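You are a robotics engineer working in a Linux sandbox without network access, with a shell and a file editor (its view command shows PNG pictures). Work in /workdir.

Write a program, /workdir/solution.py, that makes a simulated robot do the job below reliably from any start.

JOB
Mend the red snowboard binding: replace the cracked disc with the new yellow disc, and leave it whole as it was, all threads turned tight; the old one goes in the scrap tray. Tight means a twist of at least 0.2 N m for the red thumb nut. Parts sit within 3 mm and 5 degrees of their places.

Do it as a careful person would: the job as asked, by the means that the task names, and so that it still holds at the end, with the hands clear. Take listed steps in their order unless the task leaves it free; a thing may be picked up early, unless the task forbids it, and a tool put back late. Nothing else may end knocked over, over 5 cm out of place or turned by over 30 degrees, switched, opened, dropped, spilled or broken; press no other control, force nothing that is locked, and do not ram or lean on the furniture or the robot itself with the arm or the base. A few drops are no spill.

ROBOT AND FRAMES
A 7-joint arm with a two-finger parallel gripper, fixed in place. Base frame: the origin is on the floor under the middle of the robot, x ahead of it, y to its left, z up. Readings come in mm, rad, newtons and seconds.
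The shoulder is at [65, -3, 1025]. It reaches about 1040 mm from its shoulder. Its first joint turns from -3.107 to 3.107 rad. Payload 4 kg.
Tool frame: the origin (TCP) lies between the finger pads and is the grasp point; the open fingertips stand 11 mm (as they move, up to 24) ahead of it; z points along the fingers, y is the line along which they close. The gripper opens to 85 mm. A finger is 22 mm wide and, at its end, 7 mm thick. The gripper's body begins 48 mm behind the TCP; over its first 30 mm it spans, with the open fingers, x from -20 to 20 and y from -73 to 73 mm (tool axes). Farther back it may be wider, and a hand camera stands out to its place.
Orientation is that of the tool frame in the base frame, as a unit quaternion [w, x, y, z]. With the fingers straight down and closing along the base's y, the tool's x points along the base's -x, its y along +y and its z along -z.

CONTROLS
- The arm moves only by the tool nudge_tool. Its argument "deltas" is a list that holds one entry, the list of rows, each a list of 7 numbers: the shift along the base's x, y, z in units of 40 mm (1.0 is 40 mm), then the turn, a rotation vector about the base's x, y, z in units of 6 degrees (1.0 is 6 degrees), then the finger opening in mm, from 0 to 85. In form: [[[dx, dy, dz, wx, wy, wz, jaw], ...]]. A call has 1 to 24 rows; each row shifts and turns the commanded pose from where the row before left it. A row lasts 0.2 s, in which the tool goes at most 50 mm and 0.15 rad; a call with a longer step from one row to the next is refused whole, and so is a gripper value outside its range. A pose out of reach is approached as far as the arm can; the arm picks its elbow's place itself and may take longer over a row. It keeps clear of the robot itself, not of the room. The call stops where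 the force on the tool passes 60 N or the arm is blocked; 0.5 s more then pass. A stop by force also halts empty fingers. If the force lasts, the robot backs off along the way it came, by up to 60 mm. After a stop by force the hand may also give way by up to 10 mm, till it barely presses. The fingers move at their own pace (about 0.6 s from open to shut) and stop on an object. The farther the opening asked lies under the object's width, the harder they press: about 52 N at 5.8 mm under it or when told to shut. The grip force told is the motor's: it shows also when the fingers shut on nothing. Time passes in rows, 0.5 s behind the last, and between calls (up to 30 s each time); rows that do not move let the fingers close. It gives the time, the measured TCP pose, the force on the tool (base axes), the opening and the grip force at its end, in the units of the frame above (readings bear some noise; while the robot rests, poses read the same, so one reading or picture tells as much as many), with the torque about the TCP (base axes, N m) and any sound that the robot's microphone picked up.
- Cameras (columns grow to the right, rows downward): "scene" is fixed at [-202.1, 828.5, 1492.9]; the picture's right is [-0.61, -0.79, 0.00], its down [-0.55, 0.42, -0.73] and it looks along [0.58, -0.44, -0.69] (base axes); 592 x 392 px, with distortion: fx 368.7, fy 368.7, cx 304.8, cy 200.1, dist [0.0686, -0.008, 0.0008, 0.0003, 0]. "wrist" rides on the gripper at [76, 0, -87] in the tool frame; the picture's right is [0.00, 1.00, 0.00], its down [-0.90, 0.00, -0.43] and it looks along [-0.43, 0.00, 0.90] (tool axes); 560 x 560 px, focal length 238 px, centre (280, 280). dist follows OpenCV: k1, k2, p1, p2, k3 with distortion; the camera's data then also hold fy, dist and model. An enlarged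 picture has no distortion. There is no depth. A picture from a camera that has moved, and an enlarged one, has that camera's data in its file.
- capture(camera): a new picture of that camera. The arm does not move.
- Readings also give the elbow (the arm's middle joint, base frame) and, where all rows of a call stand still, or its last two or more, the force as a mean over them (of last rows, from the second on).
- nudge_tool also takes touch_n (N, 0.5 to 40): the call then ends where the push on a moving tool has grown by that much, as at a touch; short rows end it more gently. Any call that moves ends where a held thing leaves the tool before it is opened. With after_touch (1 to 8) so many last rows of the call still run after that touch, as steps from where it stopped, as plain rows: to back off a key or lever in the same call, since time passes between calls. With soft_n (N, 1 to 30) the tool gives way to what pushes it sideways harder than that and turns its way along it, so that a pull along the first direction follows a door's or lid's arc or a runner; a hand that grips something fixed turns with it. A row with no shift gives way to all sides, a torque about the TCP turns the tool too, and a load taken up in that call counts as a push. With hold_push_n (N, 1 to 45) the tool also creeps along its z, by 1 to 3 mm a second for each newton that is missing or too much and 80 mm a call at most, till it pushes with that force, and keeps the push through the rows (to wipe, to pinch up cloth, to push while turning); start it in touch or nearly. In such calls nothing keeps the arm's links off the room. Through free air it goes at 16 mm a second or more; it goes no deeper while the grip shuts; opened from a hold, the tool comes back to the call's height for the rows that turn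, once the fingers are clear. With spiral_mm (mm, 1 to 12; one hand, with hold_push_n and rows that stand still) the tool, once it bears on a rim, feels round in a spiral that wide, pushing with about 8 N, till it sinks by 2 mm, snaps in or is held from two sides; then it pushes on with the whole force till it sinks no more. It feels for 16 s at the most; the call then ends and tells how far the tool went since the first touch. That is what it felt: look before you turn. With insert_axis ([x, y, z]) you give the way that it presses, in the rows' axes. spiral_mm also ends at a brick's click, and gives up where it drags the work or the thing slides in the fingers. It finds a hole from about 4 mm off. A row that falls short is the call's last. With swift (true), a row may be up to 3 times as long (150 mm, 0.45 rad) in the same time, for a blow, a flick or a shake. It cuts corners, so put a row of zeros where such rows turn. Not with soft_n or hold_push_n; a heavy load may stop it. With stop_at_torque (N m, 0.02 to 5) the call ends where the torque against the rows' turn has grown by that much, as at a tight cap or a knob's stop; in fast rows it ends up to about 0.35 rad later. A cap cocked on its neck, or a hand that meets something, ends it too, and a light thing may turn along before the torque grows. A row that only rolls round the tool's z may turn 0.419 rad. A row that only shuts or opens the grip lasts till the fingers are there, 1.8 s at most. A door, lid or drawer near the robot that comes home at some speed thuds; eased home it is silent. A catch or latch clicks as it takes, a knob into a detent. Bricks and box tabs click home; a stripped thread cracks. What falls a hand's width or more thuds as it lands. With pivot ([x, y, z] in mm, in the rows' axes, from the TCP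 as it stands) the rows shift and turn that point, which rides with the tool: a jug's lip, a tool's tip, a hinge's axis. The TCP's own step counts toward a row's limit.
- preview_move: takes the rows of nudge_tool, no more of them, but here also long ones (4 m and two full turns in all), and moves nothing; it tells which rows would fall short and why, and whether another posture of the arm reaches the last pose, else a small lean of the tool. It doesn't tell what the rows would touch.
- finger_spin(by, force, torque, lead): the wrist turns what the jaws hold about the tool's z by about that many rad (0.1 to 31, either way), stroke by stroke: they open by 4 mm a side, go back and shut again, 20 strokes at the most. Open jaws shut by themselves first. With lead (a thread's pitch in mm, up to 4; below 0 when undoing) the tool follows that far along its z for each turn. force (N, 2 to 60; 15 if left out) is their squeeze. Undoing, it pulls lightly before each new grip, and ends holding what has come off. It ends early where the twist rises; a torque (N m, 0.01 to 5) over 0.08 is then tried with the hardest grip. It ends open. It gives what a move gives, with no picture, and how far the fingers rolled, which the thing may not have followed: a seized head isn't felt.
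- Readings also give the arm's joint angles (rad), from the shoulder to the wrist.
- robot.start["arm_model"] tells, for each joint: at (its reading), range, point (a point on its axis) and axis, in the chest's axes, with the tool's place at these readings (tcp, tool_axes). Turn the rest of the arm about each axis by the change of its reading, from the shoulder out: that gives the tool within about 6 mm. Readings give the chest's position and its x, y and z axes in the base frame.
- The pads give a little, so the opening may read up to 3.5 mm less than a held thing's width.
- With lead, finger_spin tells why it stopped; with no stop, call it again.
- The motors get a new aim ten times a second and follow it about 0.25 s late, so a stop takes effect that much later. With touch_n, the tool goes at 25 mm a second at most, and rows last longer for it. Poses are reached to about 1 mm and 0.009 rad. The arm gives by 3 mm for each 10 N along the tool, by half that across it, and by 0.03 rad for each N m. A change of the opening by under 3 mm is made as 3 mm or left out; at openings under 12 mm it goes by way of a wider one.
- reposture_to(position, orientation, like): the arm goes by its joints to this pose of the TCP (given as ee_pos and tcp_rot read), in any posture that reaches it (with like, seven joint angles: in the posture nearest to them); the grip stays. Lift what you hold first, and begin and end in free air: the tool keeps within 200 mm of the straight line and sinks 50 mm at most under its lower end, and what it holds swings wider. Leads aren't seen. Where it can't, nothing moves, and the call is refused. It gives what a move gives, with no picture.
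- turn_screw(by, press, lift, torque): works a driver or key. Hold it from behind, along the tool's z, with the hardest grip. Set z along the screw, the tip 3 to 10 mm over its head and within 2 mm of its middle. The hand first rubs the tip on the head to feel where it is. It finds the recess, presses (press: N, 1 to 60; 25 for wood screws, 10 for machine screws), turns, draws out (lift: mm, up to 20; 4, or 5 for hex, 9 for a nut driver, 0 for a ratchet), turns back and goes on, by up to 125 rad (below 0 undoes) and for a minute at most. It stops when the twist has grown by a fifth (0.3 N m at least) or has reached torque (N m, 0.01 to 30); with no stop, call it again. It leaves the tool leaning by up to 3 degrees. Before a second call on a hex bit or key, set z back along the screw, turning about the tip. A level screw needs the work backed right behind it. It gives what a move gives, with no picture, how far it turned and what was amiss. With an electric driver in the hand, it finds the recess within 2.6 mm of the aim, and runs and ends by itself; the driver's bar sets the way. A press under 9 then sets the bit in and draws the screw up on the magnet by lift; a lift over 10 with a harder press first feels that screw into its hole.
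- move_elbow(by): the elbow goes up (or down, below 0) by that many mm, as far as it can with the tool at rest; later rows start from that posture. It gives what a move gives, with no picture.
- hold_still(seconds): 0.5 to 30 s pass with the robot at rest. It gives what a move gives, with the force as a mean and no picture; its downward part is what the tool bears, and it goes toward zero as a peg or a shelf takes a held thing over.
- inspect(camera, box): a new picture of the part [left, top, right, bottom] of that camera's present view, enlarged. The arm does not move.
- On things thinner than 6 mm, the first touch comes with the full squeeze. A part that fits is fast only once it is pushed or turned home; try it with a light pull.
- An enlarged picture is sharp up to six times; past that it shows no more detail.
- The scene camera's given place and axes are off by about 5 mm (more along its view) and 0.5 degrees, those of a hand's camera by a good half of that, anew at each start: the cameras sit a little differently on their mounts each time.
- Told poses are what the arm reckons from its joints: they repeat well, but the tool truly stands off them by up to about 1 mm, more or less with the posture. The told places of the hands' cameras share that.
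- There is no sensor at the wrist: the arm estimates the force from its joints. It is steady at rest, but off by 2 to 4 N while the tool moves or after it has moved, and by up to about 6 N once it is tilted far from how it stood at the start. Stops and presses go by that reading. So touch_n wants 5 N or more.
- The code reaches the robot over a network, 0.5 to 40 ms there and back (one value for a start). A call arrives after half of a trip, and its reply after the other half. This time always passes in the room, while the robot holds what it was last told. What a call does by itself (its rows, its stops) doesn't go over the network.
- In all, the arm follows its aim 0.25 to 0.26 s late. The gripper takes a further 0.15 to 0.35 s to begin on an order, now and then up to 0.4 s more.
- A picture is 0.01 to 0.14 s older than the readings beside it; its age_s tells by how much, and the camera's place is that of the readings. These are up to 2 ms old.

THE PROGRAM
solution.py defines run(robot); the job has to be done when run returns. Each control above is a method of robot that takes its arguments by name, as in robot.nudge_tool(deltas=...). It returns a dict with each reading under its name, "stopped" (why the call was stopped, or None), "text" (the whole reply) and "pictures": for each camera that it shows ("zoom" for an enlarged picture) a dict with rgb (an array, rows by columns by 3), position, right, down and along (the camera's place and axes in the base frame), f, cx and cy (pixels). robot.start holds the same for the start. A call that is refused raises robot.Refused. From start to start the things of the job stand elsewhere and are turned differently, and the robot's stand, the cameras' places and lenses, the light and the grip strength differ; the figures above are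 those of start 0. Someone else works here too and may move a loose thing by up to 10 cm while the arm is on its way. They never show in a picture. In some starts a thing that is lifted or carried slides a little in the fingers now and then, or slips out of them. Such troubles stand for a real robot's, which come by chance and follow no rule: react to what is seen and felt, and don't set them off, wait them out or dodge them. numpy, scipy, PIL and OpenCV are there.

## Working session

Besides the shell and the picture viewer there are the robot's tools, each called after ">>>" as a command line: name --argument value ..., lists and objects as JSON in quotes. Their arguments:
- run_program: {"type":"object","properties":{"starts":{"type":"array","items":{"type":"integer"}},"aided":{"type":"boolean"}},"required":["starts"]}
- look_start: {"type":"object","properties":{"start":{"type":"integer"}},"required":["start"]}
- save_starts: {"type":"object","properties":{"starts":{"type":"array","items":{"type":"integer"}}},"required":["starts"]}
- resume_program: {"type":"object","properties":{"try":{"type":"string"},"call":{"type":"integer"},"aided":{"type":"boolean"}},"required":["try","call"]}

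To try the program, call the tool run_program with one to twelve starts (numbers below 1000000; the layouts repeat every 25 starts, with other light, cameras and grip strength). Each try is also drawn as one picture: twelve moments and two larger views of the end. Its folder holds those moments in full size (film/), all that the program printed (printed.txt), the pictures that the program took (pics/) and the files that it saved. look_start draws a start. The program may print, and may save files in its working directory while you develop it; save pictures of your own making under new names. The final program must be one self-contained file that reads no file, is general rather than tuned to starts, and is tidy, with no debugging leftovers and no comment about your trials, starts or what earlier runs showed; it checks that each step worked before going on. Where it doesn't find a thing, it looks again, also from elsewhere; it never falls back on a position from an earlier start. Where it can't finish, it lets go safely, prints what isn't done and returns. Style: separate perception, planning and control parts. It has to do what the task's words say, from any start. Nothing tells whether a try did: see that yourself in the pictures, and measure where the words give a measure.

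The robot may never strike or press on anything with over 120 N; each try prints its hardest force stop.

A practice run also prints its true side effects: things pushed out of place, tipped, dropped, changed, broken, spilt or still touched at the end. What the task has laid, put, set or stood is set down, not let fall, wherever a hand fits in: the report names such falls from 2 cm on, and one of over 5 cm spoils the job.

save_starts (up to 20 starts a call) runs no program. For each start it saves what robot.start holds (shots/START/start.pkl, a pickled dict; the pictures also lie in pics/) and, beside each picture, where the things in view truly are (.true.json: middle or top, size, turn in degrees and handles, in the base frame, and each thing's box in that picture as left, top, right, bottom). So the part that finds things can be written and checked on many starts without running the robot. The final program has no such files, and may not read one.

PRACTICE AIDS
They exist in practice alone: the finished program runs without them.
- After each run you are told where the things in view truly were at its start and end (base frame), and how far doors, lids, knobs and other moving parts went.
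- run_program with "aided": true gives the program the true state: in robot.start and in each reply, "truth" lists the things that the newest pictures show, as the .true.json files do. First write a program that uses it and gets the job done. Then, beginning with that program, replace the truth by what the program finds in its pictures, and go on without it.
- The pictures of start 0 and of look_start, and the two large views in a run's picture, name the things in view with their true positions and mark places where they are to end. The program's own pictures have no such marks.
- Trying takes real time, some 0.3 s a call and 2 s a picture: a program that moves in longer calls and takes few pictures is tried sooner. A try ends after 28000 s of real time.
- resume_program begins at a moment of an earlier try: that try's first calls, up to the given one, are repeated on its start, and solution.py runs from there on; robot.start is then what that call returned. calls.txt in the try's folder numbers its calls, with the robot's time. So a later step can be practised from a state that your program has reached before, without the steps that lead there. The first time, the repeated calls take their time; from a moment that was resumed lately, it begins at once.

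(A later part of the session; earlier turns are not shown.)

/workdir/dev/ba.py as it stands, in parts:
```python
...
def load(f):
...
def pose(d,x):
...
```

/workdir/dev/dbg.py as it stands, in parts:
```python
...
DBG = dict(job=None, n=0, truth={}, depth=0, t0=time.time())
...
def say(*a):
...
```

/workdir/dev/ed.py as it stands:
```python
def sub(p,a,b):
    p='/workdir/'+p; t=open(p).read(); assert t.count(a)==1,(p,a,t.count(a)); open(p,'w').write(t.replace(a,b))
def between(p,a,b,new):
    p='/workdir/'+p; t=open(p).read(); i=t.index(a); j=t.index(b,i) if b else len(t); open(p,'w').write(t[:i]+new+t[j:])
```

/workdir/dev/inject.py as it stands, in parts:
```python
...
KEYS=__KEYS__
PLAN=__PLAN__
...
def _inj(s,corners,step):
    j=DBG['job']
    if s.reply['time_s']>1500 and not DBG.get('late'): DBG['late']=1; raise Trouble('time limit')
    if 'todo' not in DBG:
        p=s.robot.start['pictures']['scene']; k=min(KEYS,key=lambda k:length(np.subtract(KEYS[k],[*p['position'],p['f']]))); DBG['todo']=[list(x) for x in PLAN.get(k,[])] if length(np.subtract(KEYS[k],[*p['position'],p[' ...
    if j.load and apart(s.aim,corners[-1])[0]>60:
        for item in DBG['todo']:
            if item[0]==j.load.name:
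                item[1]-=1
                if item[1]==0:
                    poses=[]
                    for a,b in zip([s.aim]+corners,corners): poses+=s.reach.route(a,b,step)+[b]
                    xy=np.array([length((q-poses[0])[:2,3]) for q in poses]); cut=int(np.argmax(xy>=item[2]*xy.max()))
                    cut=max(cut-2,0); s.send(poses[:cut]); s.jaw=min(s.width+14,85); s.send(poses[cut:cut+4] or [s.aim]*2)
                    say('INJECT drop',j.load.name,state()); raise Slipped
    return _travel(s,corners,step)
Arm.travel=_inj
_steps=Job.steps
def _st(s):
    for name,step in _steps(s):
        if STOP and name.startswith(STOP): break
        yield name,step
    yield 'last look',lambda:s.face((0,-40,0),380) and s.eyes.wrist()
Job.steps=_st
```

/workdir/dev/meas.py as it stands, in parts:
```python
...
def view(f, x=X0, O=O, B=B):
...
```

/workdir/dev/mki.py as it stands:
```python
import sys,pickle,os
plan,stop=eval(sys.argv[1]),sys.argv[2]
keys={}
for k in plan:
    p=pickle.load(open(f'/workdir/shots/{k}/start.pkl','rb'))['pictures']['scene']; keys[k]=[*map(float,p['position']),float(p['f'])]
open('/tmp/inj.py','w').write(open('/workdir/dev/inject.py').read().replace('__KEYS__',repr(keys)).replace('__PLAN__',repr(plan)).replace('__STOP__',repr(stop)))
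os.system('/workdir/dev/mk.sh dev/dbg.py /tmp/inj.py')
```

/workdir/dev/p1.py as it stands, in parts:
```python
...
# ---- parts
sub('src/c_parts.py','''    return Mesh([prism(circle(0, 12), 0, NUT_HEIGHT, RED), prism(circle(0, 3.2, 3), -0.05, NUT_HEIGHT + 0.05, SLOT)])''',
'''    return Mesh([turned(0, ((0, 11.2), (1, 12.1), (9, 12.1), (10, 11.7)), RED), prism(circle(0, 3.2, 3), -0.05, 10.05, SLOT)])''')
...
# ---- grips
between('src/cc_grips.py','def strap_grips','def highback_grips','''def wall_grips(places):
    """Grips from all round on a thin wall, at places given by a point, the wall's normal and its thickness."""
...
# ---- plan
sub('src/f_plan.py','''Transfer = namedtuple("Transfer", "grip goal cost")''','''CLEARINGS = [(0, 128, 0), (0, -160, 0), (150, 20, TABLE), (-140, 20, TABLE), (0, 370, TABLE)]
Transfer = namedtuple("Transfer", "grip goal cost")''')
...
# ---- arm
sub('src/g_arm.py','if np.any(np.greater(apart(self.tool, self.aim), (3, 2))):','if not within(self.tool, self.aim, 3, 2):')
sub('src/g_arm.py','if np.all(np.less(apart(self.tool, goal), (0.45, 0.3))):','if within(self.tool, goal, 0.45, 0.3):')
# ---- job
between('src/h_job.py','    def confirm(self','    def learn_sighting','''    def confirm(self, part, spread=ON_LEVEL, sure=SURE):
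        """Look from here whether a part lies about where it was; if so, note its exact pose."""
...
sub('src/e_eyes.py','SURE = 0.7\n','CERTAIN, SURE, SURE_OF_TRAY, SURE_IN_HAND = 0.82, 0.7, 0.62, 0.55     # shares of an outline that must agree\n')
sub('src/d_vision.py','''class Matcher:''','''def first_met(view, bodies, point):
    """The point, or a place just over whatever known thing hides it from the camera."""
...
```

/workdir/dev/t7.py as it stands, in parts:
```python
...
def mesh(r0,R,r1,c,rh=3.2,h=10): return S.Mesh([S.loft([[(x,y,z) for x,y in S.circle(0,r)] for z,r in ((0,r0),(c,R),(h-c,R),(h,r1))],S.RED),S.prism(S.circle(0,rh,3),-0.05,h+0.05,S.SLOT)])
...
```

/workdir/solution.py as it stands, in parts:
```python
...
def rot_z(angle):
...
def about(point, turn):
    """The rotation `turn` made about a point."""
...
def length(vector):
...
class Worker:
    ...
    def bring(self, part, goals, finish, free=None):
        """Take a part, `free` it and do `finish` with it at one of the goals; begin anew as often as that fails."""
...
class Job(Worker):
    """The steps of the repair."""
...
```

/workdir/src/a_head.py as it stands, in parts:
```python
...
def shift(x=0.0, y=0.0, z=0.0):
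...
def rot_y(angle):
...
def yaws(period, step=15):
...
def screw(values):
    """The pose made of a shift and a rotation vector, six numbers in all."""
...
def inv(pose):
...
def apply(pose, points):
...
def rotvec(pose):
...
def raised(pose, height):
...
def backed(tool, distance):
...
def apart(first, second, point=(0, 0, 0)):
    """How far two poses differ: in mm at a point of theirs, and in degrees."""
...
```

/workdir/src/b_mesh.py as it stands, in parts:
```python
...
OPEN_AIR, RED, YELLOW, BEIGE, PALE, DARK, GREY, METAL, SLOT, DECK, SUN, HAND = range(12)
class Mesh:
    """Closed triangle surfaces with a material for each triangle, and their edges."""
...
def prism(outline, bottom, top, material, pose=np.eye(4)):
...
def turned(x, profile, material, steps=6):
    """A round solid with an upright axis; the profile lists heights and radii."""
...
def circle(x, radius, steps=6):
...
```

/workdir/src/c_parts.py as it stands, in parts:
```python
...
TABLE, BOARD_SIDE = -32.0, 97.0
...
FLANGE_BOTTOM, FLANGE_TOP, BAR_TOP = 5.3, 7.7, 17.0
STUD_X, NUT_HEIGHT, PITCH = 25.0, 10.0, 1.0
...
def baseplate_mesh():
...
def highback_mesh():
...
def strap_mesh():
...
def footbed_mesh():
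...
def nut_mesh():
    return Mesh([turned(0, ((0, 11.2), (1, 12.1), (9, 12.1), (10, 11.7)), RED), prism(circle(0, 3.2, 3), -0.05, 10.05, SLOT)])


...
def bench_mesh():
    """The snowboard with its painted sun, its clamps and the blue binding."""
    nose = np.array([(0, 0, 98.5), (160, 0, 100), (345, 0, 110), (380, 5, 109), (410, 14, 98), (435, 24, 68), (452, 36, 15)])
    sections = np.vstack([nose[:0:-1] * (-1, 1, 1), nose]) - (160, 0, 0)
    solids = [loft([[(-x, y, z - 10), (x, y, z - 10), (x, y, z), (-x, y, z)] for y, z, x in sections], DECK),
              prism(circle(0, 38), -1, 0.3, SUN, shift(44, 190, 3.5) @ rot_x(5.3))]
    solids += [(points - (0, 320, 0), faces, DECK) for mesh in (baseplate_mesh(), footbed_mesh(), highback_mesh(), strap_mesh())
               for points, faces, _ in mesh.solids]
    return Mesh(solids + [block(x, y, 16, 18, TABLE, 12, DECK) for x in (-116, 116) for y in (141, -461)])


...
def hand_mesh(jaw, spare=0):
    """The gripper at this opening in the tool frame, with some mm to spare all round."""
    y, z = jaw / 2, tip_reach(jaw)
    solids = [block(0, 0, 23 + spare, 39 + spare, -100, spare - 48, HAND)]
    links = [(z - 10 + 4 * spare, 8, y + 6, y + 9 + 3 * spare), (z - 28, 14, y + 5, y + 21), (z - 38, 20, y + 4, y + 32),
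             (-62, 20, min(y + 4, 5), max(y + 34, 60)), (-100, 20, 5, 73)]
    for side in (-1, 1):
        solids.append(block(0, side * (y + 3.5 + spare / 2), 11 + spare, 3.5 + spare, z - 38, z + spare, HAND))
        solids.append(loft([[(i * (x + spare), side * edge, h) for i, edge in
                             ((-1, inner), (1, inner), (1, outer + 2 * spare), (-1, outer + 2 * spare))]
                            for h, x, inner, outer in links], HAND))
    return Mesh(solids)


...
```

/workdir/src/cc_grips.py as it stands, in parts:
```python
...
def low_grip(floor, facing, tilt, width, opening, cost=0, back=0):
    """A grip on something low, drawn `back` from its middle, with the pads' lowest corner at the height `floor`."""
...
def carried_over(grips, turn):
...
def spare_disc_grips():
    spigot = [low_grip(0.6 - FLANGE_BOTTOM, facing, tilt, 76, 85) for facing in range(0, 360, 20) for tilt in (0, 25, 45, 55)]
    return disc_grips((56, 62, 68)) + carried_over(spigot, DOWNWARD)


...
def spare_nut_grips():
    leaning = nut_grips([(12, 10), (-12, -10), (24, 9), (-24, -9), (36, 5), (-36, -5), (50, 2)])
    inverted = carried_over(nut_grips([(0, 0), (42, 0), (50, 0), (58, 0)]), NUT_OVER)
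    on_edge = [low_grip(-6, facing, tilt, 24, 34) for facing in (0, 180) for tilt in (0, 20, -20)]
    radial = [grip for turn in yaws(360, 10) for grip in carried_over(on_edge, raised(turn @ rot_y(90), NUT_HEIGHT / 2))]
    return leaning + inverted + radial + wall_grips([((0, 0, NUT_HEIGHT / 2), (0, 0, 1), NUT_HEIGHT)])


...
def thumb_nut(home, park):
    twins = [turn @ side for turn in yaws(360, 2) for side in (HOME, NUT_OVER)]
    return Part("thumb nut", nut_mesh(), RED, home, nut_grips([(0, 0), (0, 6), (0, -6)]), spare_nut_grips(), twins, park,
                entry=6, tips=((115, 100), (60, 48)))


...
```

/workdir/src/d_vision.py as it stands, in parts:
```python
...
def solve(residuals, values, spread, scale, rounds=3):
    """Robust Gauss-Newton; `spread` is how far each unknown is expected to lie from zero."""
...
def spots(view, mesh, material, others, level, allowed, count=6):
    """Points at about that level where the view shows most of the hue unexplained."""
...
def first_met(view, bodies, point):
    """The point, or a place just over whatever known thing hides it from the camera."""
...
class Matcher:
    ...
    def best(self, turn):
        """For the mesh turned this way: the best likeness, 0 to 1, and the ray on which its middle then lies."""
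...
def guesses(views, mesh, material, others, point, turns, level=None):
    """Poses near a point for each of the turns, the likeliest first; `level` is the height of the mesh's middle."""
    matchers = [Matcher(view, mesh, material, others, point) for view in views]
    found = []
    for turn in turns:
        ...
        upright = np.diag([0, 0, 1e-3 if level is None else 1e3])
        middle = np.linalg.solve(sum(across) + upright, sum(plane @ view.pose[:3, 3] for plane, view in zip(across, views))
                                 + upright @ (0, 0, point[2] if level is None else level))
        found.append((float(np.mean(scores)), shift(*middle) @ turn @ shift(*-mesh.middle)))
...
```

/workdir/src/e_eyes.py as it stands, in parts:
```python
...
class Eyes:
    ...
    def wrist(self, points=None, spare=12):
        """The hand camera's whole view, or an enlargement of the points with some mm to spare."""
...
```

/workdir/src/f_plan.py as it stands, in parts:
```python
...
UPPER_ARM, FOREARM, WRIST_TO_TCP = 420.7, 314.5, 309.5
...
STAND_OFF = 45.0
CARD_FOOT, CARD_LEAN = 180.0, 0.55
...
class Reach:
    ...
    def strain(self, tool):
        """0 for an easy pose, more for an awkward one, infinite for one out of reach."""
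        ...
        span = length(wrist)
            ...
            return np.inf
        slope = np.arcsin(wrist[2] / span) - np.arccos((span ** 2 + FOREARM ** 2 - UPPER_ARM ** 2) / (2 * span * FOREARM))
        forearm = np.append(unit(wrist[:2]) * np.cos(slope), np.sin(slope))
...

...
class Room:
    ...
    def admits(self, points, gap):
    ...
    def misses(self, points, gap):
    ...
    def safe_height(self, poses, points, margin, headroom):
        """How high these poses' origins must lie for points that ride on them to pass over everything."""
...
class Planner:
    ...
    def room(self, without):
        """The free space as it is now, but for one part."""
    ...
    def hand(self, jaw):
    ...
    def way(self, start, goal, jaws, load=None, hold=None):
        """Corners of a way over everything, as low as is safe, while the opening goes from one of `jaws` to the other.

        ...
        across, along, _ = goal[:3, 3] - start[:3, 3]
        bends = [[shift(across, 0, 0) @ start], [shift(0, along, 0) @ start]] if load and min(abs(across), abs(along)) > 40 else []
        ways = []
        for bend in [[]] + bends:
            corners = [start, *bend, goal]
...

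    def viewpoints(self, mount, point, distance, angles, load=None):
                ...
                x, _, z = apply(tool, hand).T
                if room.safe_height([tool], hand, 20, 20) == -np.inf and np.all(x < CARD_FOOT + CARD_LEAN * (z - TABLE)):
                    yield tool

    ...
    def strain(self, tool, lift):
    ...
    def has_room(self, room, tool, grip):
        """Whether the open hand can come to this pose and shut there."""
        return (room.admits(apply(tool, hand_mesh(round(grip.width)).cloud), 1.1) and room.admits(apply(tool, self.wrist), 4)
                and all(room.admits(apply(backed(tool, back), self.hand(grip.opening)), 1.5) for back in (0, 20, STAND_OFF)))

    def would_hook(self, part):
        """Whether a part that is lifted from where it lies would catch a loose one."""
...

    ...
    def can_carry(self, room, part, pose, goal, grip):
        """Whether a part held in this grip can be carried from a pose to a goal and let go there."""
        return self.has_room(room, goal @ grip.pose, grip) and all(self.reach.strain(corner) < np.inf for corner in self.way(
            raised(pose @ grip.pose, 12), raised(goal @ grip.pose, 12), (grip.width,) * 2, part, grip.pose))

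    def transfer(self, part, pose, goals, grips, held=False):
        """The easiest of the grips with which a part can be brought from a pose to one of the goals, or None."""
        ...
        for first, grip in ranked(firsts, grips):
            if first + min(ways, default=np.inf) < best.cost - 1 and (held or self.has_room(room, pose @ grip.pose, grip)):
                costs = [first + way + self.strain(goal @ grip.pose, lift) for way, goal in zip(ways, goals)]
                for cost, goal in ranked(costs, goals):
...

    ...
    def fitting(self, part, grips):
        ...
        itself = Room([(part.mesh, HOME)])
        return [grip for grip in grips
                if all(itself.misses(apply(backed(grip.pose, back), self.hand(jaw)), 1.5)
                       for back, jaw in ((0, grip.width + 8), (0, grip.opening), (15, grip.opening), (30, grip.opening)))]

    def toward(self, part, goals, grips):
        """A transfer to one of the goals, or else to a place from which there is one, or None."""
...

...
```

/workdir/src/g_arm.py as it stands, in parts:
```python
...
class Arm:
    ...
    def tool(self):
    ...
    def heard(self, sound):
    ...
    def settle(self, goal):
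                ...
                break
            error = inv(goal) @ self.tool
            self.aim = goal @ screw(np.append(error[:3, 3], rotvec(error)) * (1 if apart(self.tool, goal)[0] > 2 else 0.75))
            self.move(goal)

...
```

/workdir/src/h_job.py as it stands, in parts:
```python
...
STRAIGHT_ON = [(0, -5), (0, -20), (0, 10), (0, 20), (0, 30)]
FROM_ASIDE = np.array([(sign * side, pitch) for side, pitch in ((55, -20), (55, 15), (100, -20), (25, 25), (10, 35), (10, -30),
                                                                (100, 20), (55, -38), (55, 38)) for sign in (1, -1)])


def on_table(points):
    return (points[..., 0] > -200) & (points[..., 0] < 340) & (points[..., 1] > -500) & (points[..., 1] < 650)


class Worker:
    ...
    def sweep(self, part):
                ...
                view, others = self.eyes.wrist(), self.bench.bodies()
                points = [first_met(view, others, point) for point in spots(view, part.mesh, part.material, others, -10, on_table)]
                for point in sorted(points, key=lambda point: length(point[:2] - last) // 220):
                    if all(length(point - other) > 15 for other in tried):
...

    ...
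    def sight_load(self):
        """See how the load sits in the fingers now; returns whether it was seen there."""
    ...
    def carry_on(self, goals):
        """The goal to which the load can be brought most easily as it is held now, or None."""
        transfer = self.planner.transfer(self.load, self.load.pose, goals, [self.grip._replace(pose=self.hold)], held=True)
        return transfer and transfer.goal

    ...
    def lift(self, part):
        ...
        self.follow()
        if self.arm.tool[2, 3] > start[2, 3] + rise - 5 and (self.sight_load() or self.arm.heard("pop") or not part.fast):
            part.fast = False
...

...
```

```bash
cd /workdir/dev; cp -r ../src ../bak/src_pre023; python3 - <<'E'
from ed import *
c='src/c_parts.py'
sub(c,'''    return Mesh([turned(0, ((0, 11.2), (1, 12.1), (9, 12.1), (10, 11.7)), RED), prism(circle(0, 3.2, 3), -0.05, 10.05, SLOT)])''',
'''    bore = prism(circle(0, 3.2, 3), -0.05, NUT_HEIGHT + 0.05, SLOT)
    return Mesh([turned(0, ((0, 11.2), (1, 12.1), (9, 12.1), (NUT_HEIGHT, 11.7)), RED), bore])''')
sub(c,'''(380, 5, 109), (410, 14, 98), (435, 24, 68), (452, 36, 15)])''','''(380, 5, 109), (410, 14, 98), (435, 24, 68),
                     (452, 36, 15)])''')
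sub(c,'''    solids += [(points - (0, 320, 0), faces, DECK) for mesh in (baseplate_mesh(), footbed_mesh(), highback_mesh(), strap_mesh())
               for points, faces, _ in mesh.solids]''','''    for mesh in (baseplate_mesh(), footbed_mesh(), highback_mesh(), strap_mesh()):
        solids += [(points - (0, 320, 0), faces, DECK) for points, faces, _ in mesh.solids]''')
sub(c,'''(z - 28, 14, y + 5, y + 21), (z - 38, 20, y + 4, y + 32),
             (-62''','''(z - 28, 14, y + 5, y + 21),
             (z - 38, 20, y + 4, y + 32), (-62''')
c='src/cc_grips.py'
sub(c,'''    spigot = [low_grip(0.6 - FLANGE_BOTTOM, facing, tilt, 76, 85) for facing in range(0, 360, 20) for tilt in (0, 25, 45, 55)]''',
'''    spigot = [low_grip(0.6 - FLANGE_BOTTOM, facing, tilt, 76, 85)
              for facing in range(0, 360, 20) for tilt in (0, 25, 45, 55)]''')
sub(c,'''    radial = [grip for turn in yaws(360, 10) for grip in carried_over(on_edge, raised(turn @ rot_y(90), NUT_HEIGHT / 2))]''',
'''    radial = [grip for turn in yaws(360, 10)
              for grip in carried_over(on_edge, raised(turn @ rot_y(90), NUT_HEIGHT / 2))]''')
sub(c,'''spare_nut_grips(), twins, park,
                entry=6''','''spare_nut_grips(), twins,
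                park, entry=6''')
c='src/d_vision.py'
sub(c,'''        middle = np.linalg.solve(sum(across) + upright, sum(plane @ view.pose[:3, 3] for plane, view in zip(across, views))
                                 + upright @ (0, 0, point[2] if level is None else level))''',
'''        pull = sum(plane @ view.pose[:3, 3] for plane, view in zip(across, views))
        middle = np.linalg.solve(sum(across) + upright, pull + upright @ (0, 0, point[2] if level is None else level))''')
c='src/f_plan.py'
sub(c,'''        slope = np.arcsin(wrist[2] / span) - np.arccos((span ** 2 + FOREARM ** 2 - UPPER_ARM ** 2) / (2 * span * FOREARM))''',
'''        corner = np.arccos((span ** 2 + FOREARM ** 2 - UPPER_ARM ** 2) / (2 * span * FOREARM))
        slope = np.arcsin(wrist[2] / span) - corner''')
sub(c,'''        bends = [[shift(across, 0, 0) @ start], [shift(0, along, 0) @ start]] if load and min(abs(across), abs(along)) > 40 else []
        ways = []
        for bend in [[]] + bends:''','''        bends, ways = [[]], []
        if load and min(abs(across), abs(along)) > 40:
            bends += [[shift(across, 0, 0) @ start], [shift(0, along, 0) @ start]]
        for bend in bends:''')
sub(c,'''                if room.safe_height([tool], hand, 20, 20) == -np.inf and np.all(x < CARD_FOOT + CARD_LEAN * (z - TABLE)):''',
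'''                if room.safe_height([tool], hand, 20, 20) == -np.inf and all(x < CARD_FOOT + CARD_LEAN * (z - TABLE)):''')
between(c,'        return (room.admits(apply(tool, hand_mesh(round(grip.width))','    def would_hook','''        shut, opened = hand_mesh(round(grip.width)).cloud, self.hand(grip.opening)
        return (room.admits(apply(tool, shut), 1.1) and room.admits(apply(tool, self.wrist), 4)
                and all(room.admits(apply(backed(tool, back), opened), 1.5) for back in (0, 20, STAND_OFF)))

''')
between(c,'        return self.has_room(room, goal @ grip.pose, grip) and all(','    def transfer','''        ends = [raised(end @ grip.pose, 12) for end in (pose, goal)]
        return self.has_room(room, goal @ grip.pose, grip) and all(
            self.reach.strain(corner) < np.inf for corner in self.way(*ends, (grip.width,) * 2, part, grip.pose))

''')
sub(c,'''            if first + min(ways, default=np.inf) < best.cost - 1 and (held or self.has_room(room, pose @ grip.pose, grip)):
''','''            if first + min(ways, default=np.inf) >= best.cost - 1:
                break
            if held or self.has_room(room, pose @ grip.pose, grip):
''')
between(c,'''        return [grip for grip in grips
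                if all(itself''','    def toward','''        return [grip for grip in grips if all(
            itself.misses(apply(backed(grip.pose, back), self.hand(jaw)), 1.5)
            for back, jaw in ((0, grip.width + 8), (0, grip.opening), (15, grip.opening), (30, grip.opening)))]

''')
c='src/g_arm.py'
sub(c,'''            error = inv(goal) @ self.tool
            self.aim = goal @ screw(np.append(error[:3, 3], rotvec(error)) * (1 if apart(self.tool, goal)[0] > 2 else 0.75))''',
'''            error, gain = inv(goal) @ self.tool, 1 if apart(self.tool, goal)[0] > 2 else 0.75
            self.aim = goal @ screw(gain * np.append(error[:3, 3], rotvec(error)))''')
c='src/h_job.py'
between(c,'FROM_ASIDE = ','\n\ndef on_table','''FROM_ASIDE = np.array([(sign * side, pitch) for side, pitch in (
    (55, -20), (55, 15), (100, -20), (25, 25), (10, 35), (10, -30), (100, 20), (55, -38), (55, 38)) for sign in (1, -1)])
'''.replace(', (55, -38), (55, 38)) for sign in (1, -1)])',', (55, -38), (55, 38)\n) for sign in (1, -1)])'))
sub(c,'''                points = [first_met(view, others, point) for point in spots(view, part.mesh, part.material, others, -10, on_table)]''',
'''                points = [first_met(view, others, point)
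                          for point in spots(view, part.mesh, part.material, others, -10, on_table)]''')
sub(c,'''        transfer = self.planner.transfer(self.load, self.load.pose, goals, [self.grip._replace(pose=self.hold)], held=True)''',
'''        grip = self.grip._replace(pose=self.hold)
        transfer = self.planner.transfer(self.load, self.load.pose, goals, [grip], held=True)''')
sub(c,'''        if self.arm.tool[2, 3] > start[2, 3] + rise - 5 and (self.sight_load() or self.arm.heard("pop") or not part.fast):''',
'''        risen = self.arm.tool[2, 3] > start[2, 3] + rise - 5
        if risen and (self.sight_load() or self.arm.heard("pop") or not part.fast):''')
E
cd ..; awk 'length>120{print FILENAME":"FNR":"length": "$0}' src/*.py; cd dev; python3 t3.py | cut -c1-200 | head -8; sed -n 1,12p ../src/h_job.py
```

```text
clouds 0.26577067375183105 [87567, 10104, 3588, 322, 322, 5408, 5149, 3026, 3588, 7312] 9848
0 [-523.   28.] ['stra 7 z44', 'high 8 z61', 'foot 3 z56', 'thum 3 z25', 'thum 4 z25', 'crac 8 z44', 'yell 37 z32', 'thum 3 z25', 'thum 4 z44', 'foot 3 z56', 'high 8 z61', 'stra 7 z44'] 1.7
1 [-472.  -72.] ['stra 7 z44', 'high 7 z61', 'foot 3 z56', 'thum 3 z25', 'thum 4 z25', 'crac 19 z45', 'yell 38 z32', 'thum 3 z25', 'thum 4 z25', 'foot 3 z56', 'high 7 z61', 'stra 7 z44'] 1.3
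2 [-472.  -72.] ['stra 7 z44', 'high 7 z61', 'foot 3 z56', 'thum 3 z25', 'thum 4 z25', 'crac 8 z44', 'yell 36 z32', 'thum 3 z25', 'thum 4 z25', 'foot 3 z56', 'high 7 z61', 'stra 7 z44'] 1.3
3 [-455.  -80.] ['stra 7 z44', 'high 7 z61', 'foot 3 z56', 'thum 3 z25', 'thum 4 z25', 'crac 8 z44', 'yell 54 z43', 'thum 3 z25', 'thum 4 z25', 'foot 3 z56', 'high 7 z61', 'stra 7 z44'] 1.5
4 [-522.   78.] ['stra 7 z44', 'high 8 z61', 'foot 3 z56', 'thum 3 z25', 'thum 4 z54', 'crac 8 z44', 'yell 20 z32', 'thum 3 z25', 'thum 4 z59', 'foot 3 z56', 'high 8 z61', 'stra 7 z44'] 1.4
5 [-572. -122.] ['stra 7 z44', 'high 7 z61', 'foot 3 z56', 'thum 3 z25', 'thum 4 z25', 'crac 19 z45', 'yell 64 z41', 'thum 3 z25', 'thum 4 z25', 'foot 3 z56', 'high 7 z61', 'stra 7 z44'] 1.4
6 [-622.  -23.] ['stra 33 z44', 'high 16 z61', 'foot 3 z56', 'thum 3 z25', 'thum 4 z25', 'crac 18 z45', 'yell 60 z32', 'thum 3 z25', 'thum 4 z54', 'foot 3 z56', 'high 16 z61', 'stra 33 z44'] 1.6
# ================================================================ control: looking, holding and carrying

BENCH_LEVEL = 770.0     # a first guess; the pictures and a touch tell the true height
LOOKOUTS = [(60, 380), (130, 170), (0, 0), (130, -180), (-110, -180), (-110, 170), (100, 560), (0, -400)]
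STRAIGHT_ON = [(0, -5), (0, -20), (0, 10), (0, 20), (0, 30)]
FROM_ASIDE = np.array([(sign * side, pitch) for side, pitch in (
    (55, -20), (55, 15), (100, -20), (25, 25), (10, 35), (10, -30), (100, 20), (55, -38), (55, 38)
) for sign in (1, -1)])


def on_table(points):
    return (points[..., 0] > -200) & (points[..., 0] < 340) & (points[..., 1] > -500) & (points[..., 1] < 650)
```

```bash
cd /workdir; grep -n "^PLAN\|^STOP" solution.py
```

```text
1956:PLAN={0: [('footbed', 1, 0.45), ('strap', 2, 0.5)], 1: [('footbed', 2, 0.4), ('highback', 2, 0.5)], 2: [('strap', 1, 0.48)], 5: [('highback', 1, 0.9)], 6: [('footbed', 1, 0.6), ('highback', 2, 0.25)], 7: [('footbed', 1, 0.3), ('strap', 2, 0.85)], 8: [('highback', 1, 0.7)], 9: [('highback', 1, 0.9), ('yellow disc', 1, 0.8)], 11: [('highback', 1, 0.45)], 3: [('thumb nut', 3, 0.7), ('strap', 2, 0.15)]}
1957:STOP=''
```

```bash
cd /workdir/dev; python3 - <<'E'
from ed import *
sub('dev/inject.py','>1500','>1900')
sub('dev/inject.py','''        yield name,step
''','''        for item in DBG.get('todo',[]):
            if item[0]=='@' and name.startswith(item[1]) and not DBG.get(str(item)):
                DBG[str(item)]=1; yield 'harness',partial(_harness,s,item[2],*item[3:])
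        yield name,step
''')
sub('dev/inject.py','''_steps=Job.steps''','''def _harness(s,kind,attr,dx,dy,yaw):
    p=getattr(s.bench,attr); new=shift(dx,dy,0)@about(p.middle,rot_z(yaw))@p.pose; say('INJECT',kind,attr)
    if kind=='belief': p.pose=new
    if kind=='push': s.bring(p,[new],s.slide_to,lambda _:True)
_steps=Job.steps''')
sub('dev/dbg.py','''    steps=''','''    steps=''') if 0 else None
t=open('/workdir/dev/inject.py').read()
t=t.replace('''    if 'todo' not in DBG:
        p=s.robot.start['pictures']['scene']; k=min(KEYS,key=lambda k:length(np.subtract(KEYS[k],[*p['position'],p['f']]))); DBG['todo']=[list(x) for x in PLAN.get(k,[])] if length(np.subtract(KEYS[k],[*p['position'],p['f']]))<.01 else []
''','')
t=t.replace('''def _st(s):
''','''def _st(s):
    p=s.arm.robot.start['pictures']['scene']; k=min(KEYS,key=lambda k:length(np.subtract(KEYS[k],[*p['position'],p['f']]))); DBG['todo']=[list(x) for x in PLAN.get(k,[])] if length(np.subtract(KEYS[k],[*p['position'],p['f']]))<.01 else []
''')
open('/workdir/dev/inject.py','w').write(t)
E
python3 mki.py "{3:[('thumb nut',3,0.7)], 9:[('yellow disc',1,0.8)], 1:[('@','put the cracked','belief','tray',70,40,25),('@','keep the baseplate in','push','baseplate',2,-2,4)], 5:[('@','put the cracked','belief','tray',-30,-50,-40),('@','keep the baseplate str','push','baseplate',0,0,-7),('@','click the footbed','belief','footbed',50,40,30),('@','click the strap','belief','strap',-80,10,20)]}" ""; tail -45 ../solution.py | cut -c1-200
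```

```text
trace(Job,'measure_baseplate',lambda s,r:say('baseplate',pp(s.bench.baseplate.pose)),False)
trace(Worker,'put_aside'); trace(Worker,'make_room')
trace(Part,'mistrust',lambda s,r,g:say('MISSED',s.name,g.width,DBG.get('shut')),False)
trace(Arm,'set_jaw',lambda s,r,o:DBG.update(shut=s.width) if o==0 else 0,False)
_so=Planner.stopover
def _s(s,part,goals):
    t=time.time(); r=_so(s,part,goals); say('STOPOVER',part.name,pp(part.pose),'->',r and (pp(r.goal),pp(r.grip.pose),round(r.cost)),f'{time.time()-t:.0f}s'); return r
Planner.stopover=_s


# ---- practice only: drop loads on purpose to exercise the recoveries
KEYS={3: [-140.3, 1112.1, 1710.2, 524.5], 9: [452.0, -464.9, 1600.7, 369.7], 1: [663.1, -403.6, 1625.0, 324.4], 5: [-198.5, 532.6, 1773.1, 372.6]}
PLAN={3: [('thumb nut', 3, 0.7)], 9: [('yellow disc', 1, 0.8)], 1: [('@', 'put the cracked', 'belief', 'tray', 70, 40, 25), ('@', 'keep the baseplate in', 'push', 'baseplate', 2, -2, 4)], 5: [('@', 'p
STOP=''
_travel=Arm.travel
def _inj(s,corners,step):
    j=DBG['job']
    if s.reply['time_s']>1900 and not DBG.get('late'): DBG['late']=1; raise Trouble('time limit')
    if j.load and apart(s.aim,corners[-1])[0]>60:
        for item in DBG['todo']:
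            if item[0]==j.load.name:
                item[1]-=1
                if item[1]==0:
                    poses=[]
                    for a,b in zip([s.aim]+corners,corners): poses+=s.reach.route(a,b,step)+[b]
                    xy=np.array([length((q-poses[0])[:2,3]) for q in poses]); cut=int(np.argmax(xy>=item[2]*xy.max()))
                    cut=max(cut-2,0); s.send(poses[:cut]); s.jaw=min(s.width+14,85); s.send(poses[cut:cut+4] or [s.aim]*2)
                    say('INJECT drop',j.load.name,state()); raise Slipped
    return _travel(s,corners,step)
Arm.travel=_inj
def _harness(s,kind,attr,dx,dy,yaw):
    p=getattr(s.bench,attr); new=shift(dx,dy,0)@about(p.middle,rot_z(yaw))@p.pose; say('INJECT',kind,attr)
    if kind=='belief': p.pose=new
    if kind=='push': s.bring(p,[new],s.slide_to,lambda _:True)
_steps=Job.steps
def _st(s):
    p=s.arm.robot.start['pictures']['scene']; k=min(KEYS,key=lambda k:length(np.subtract(KEYS[k],[*p['position'],p['f']]))); DBG['todo']=[list(x) for x in PLAN.get(k,[])] if length(np.subtract(KEYS[k]
    for name,step in _steps(s):
        if STOP and name.startswith(STOP): break
        for item in DBG.get('todo',[]):
            if item[0]=='@' and name.startswith(item[1]) and not DBG.get(str(item)):
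                DBG[str(item)]=1; yield 'harness',partial(_harness,s,item[2],*item[3:])
        yield name,step
    yield 'last look',lambda:s.face((0,-40,0),380) and s.eyes.wrist()
Job.steps=_st
```

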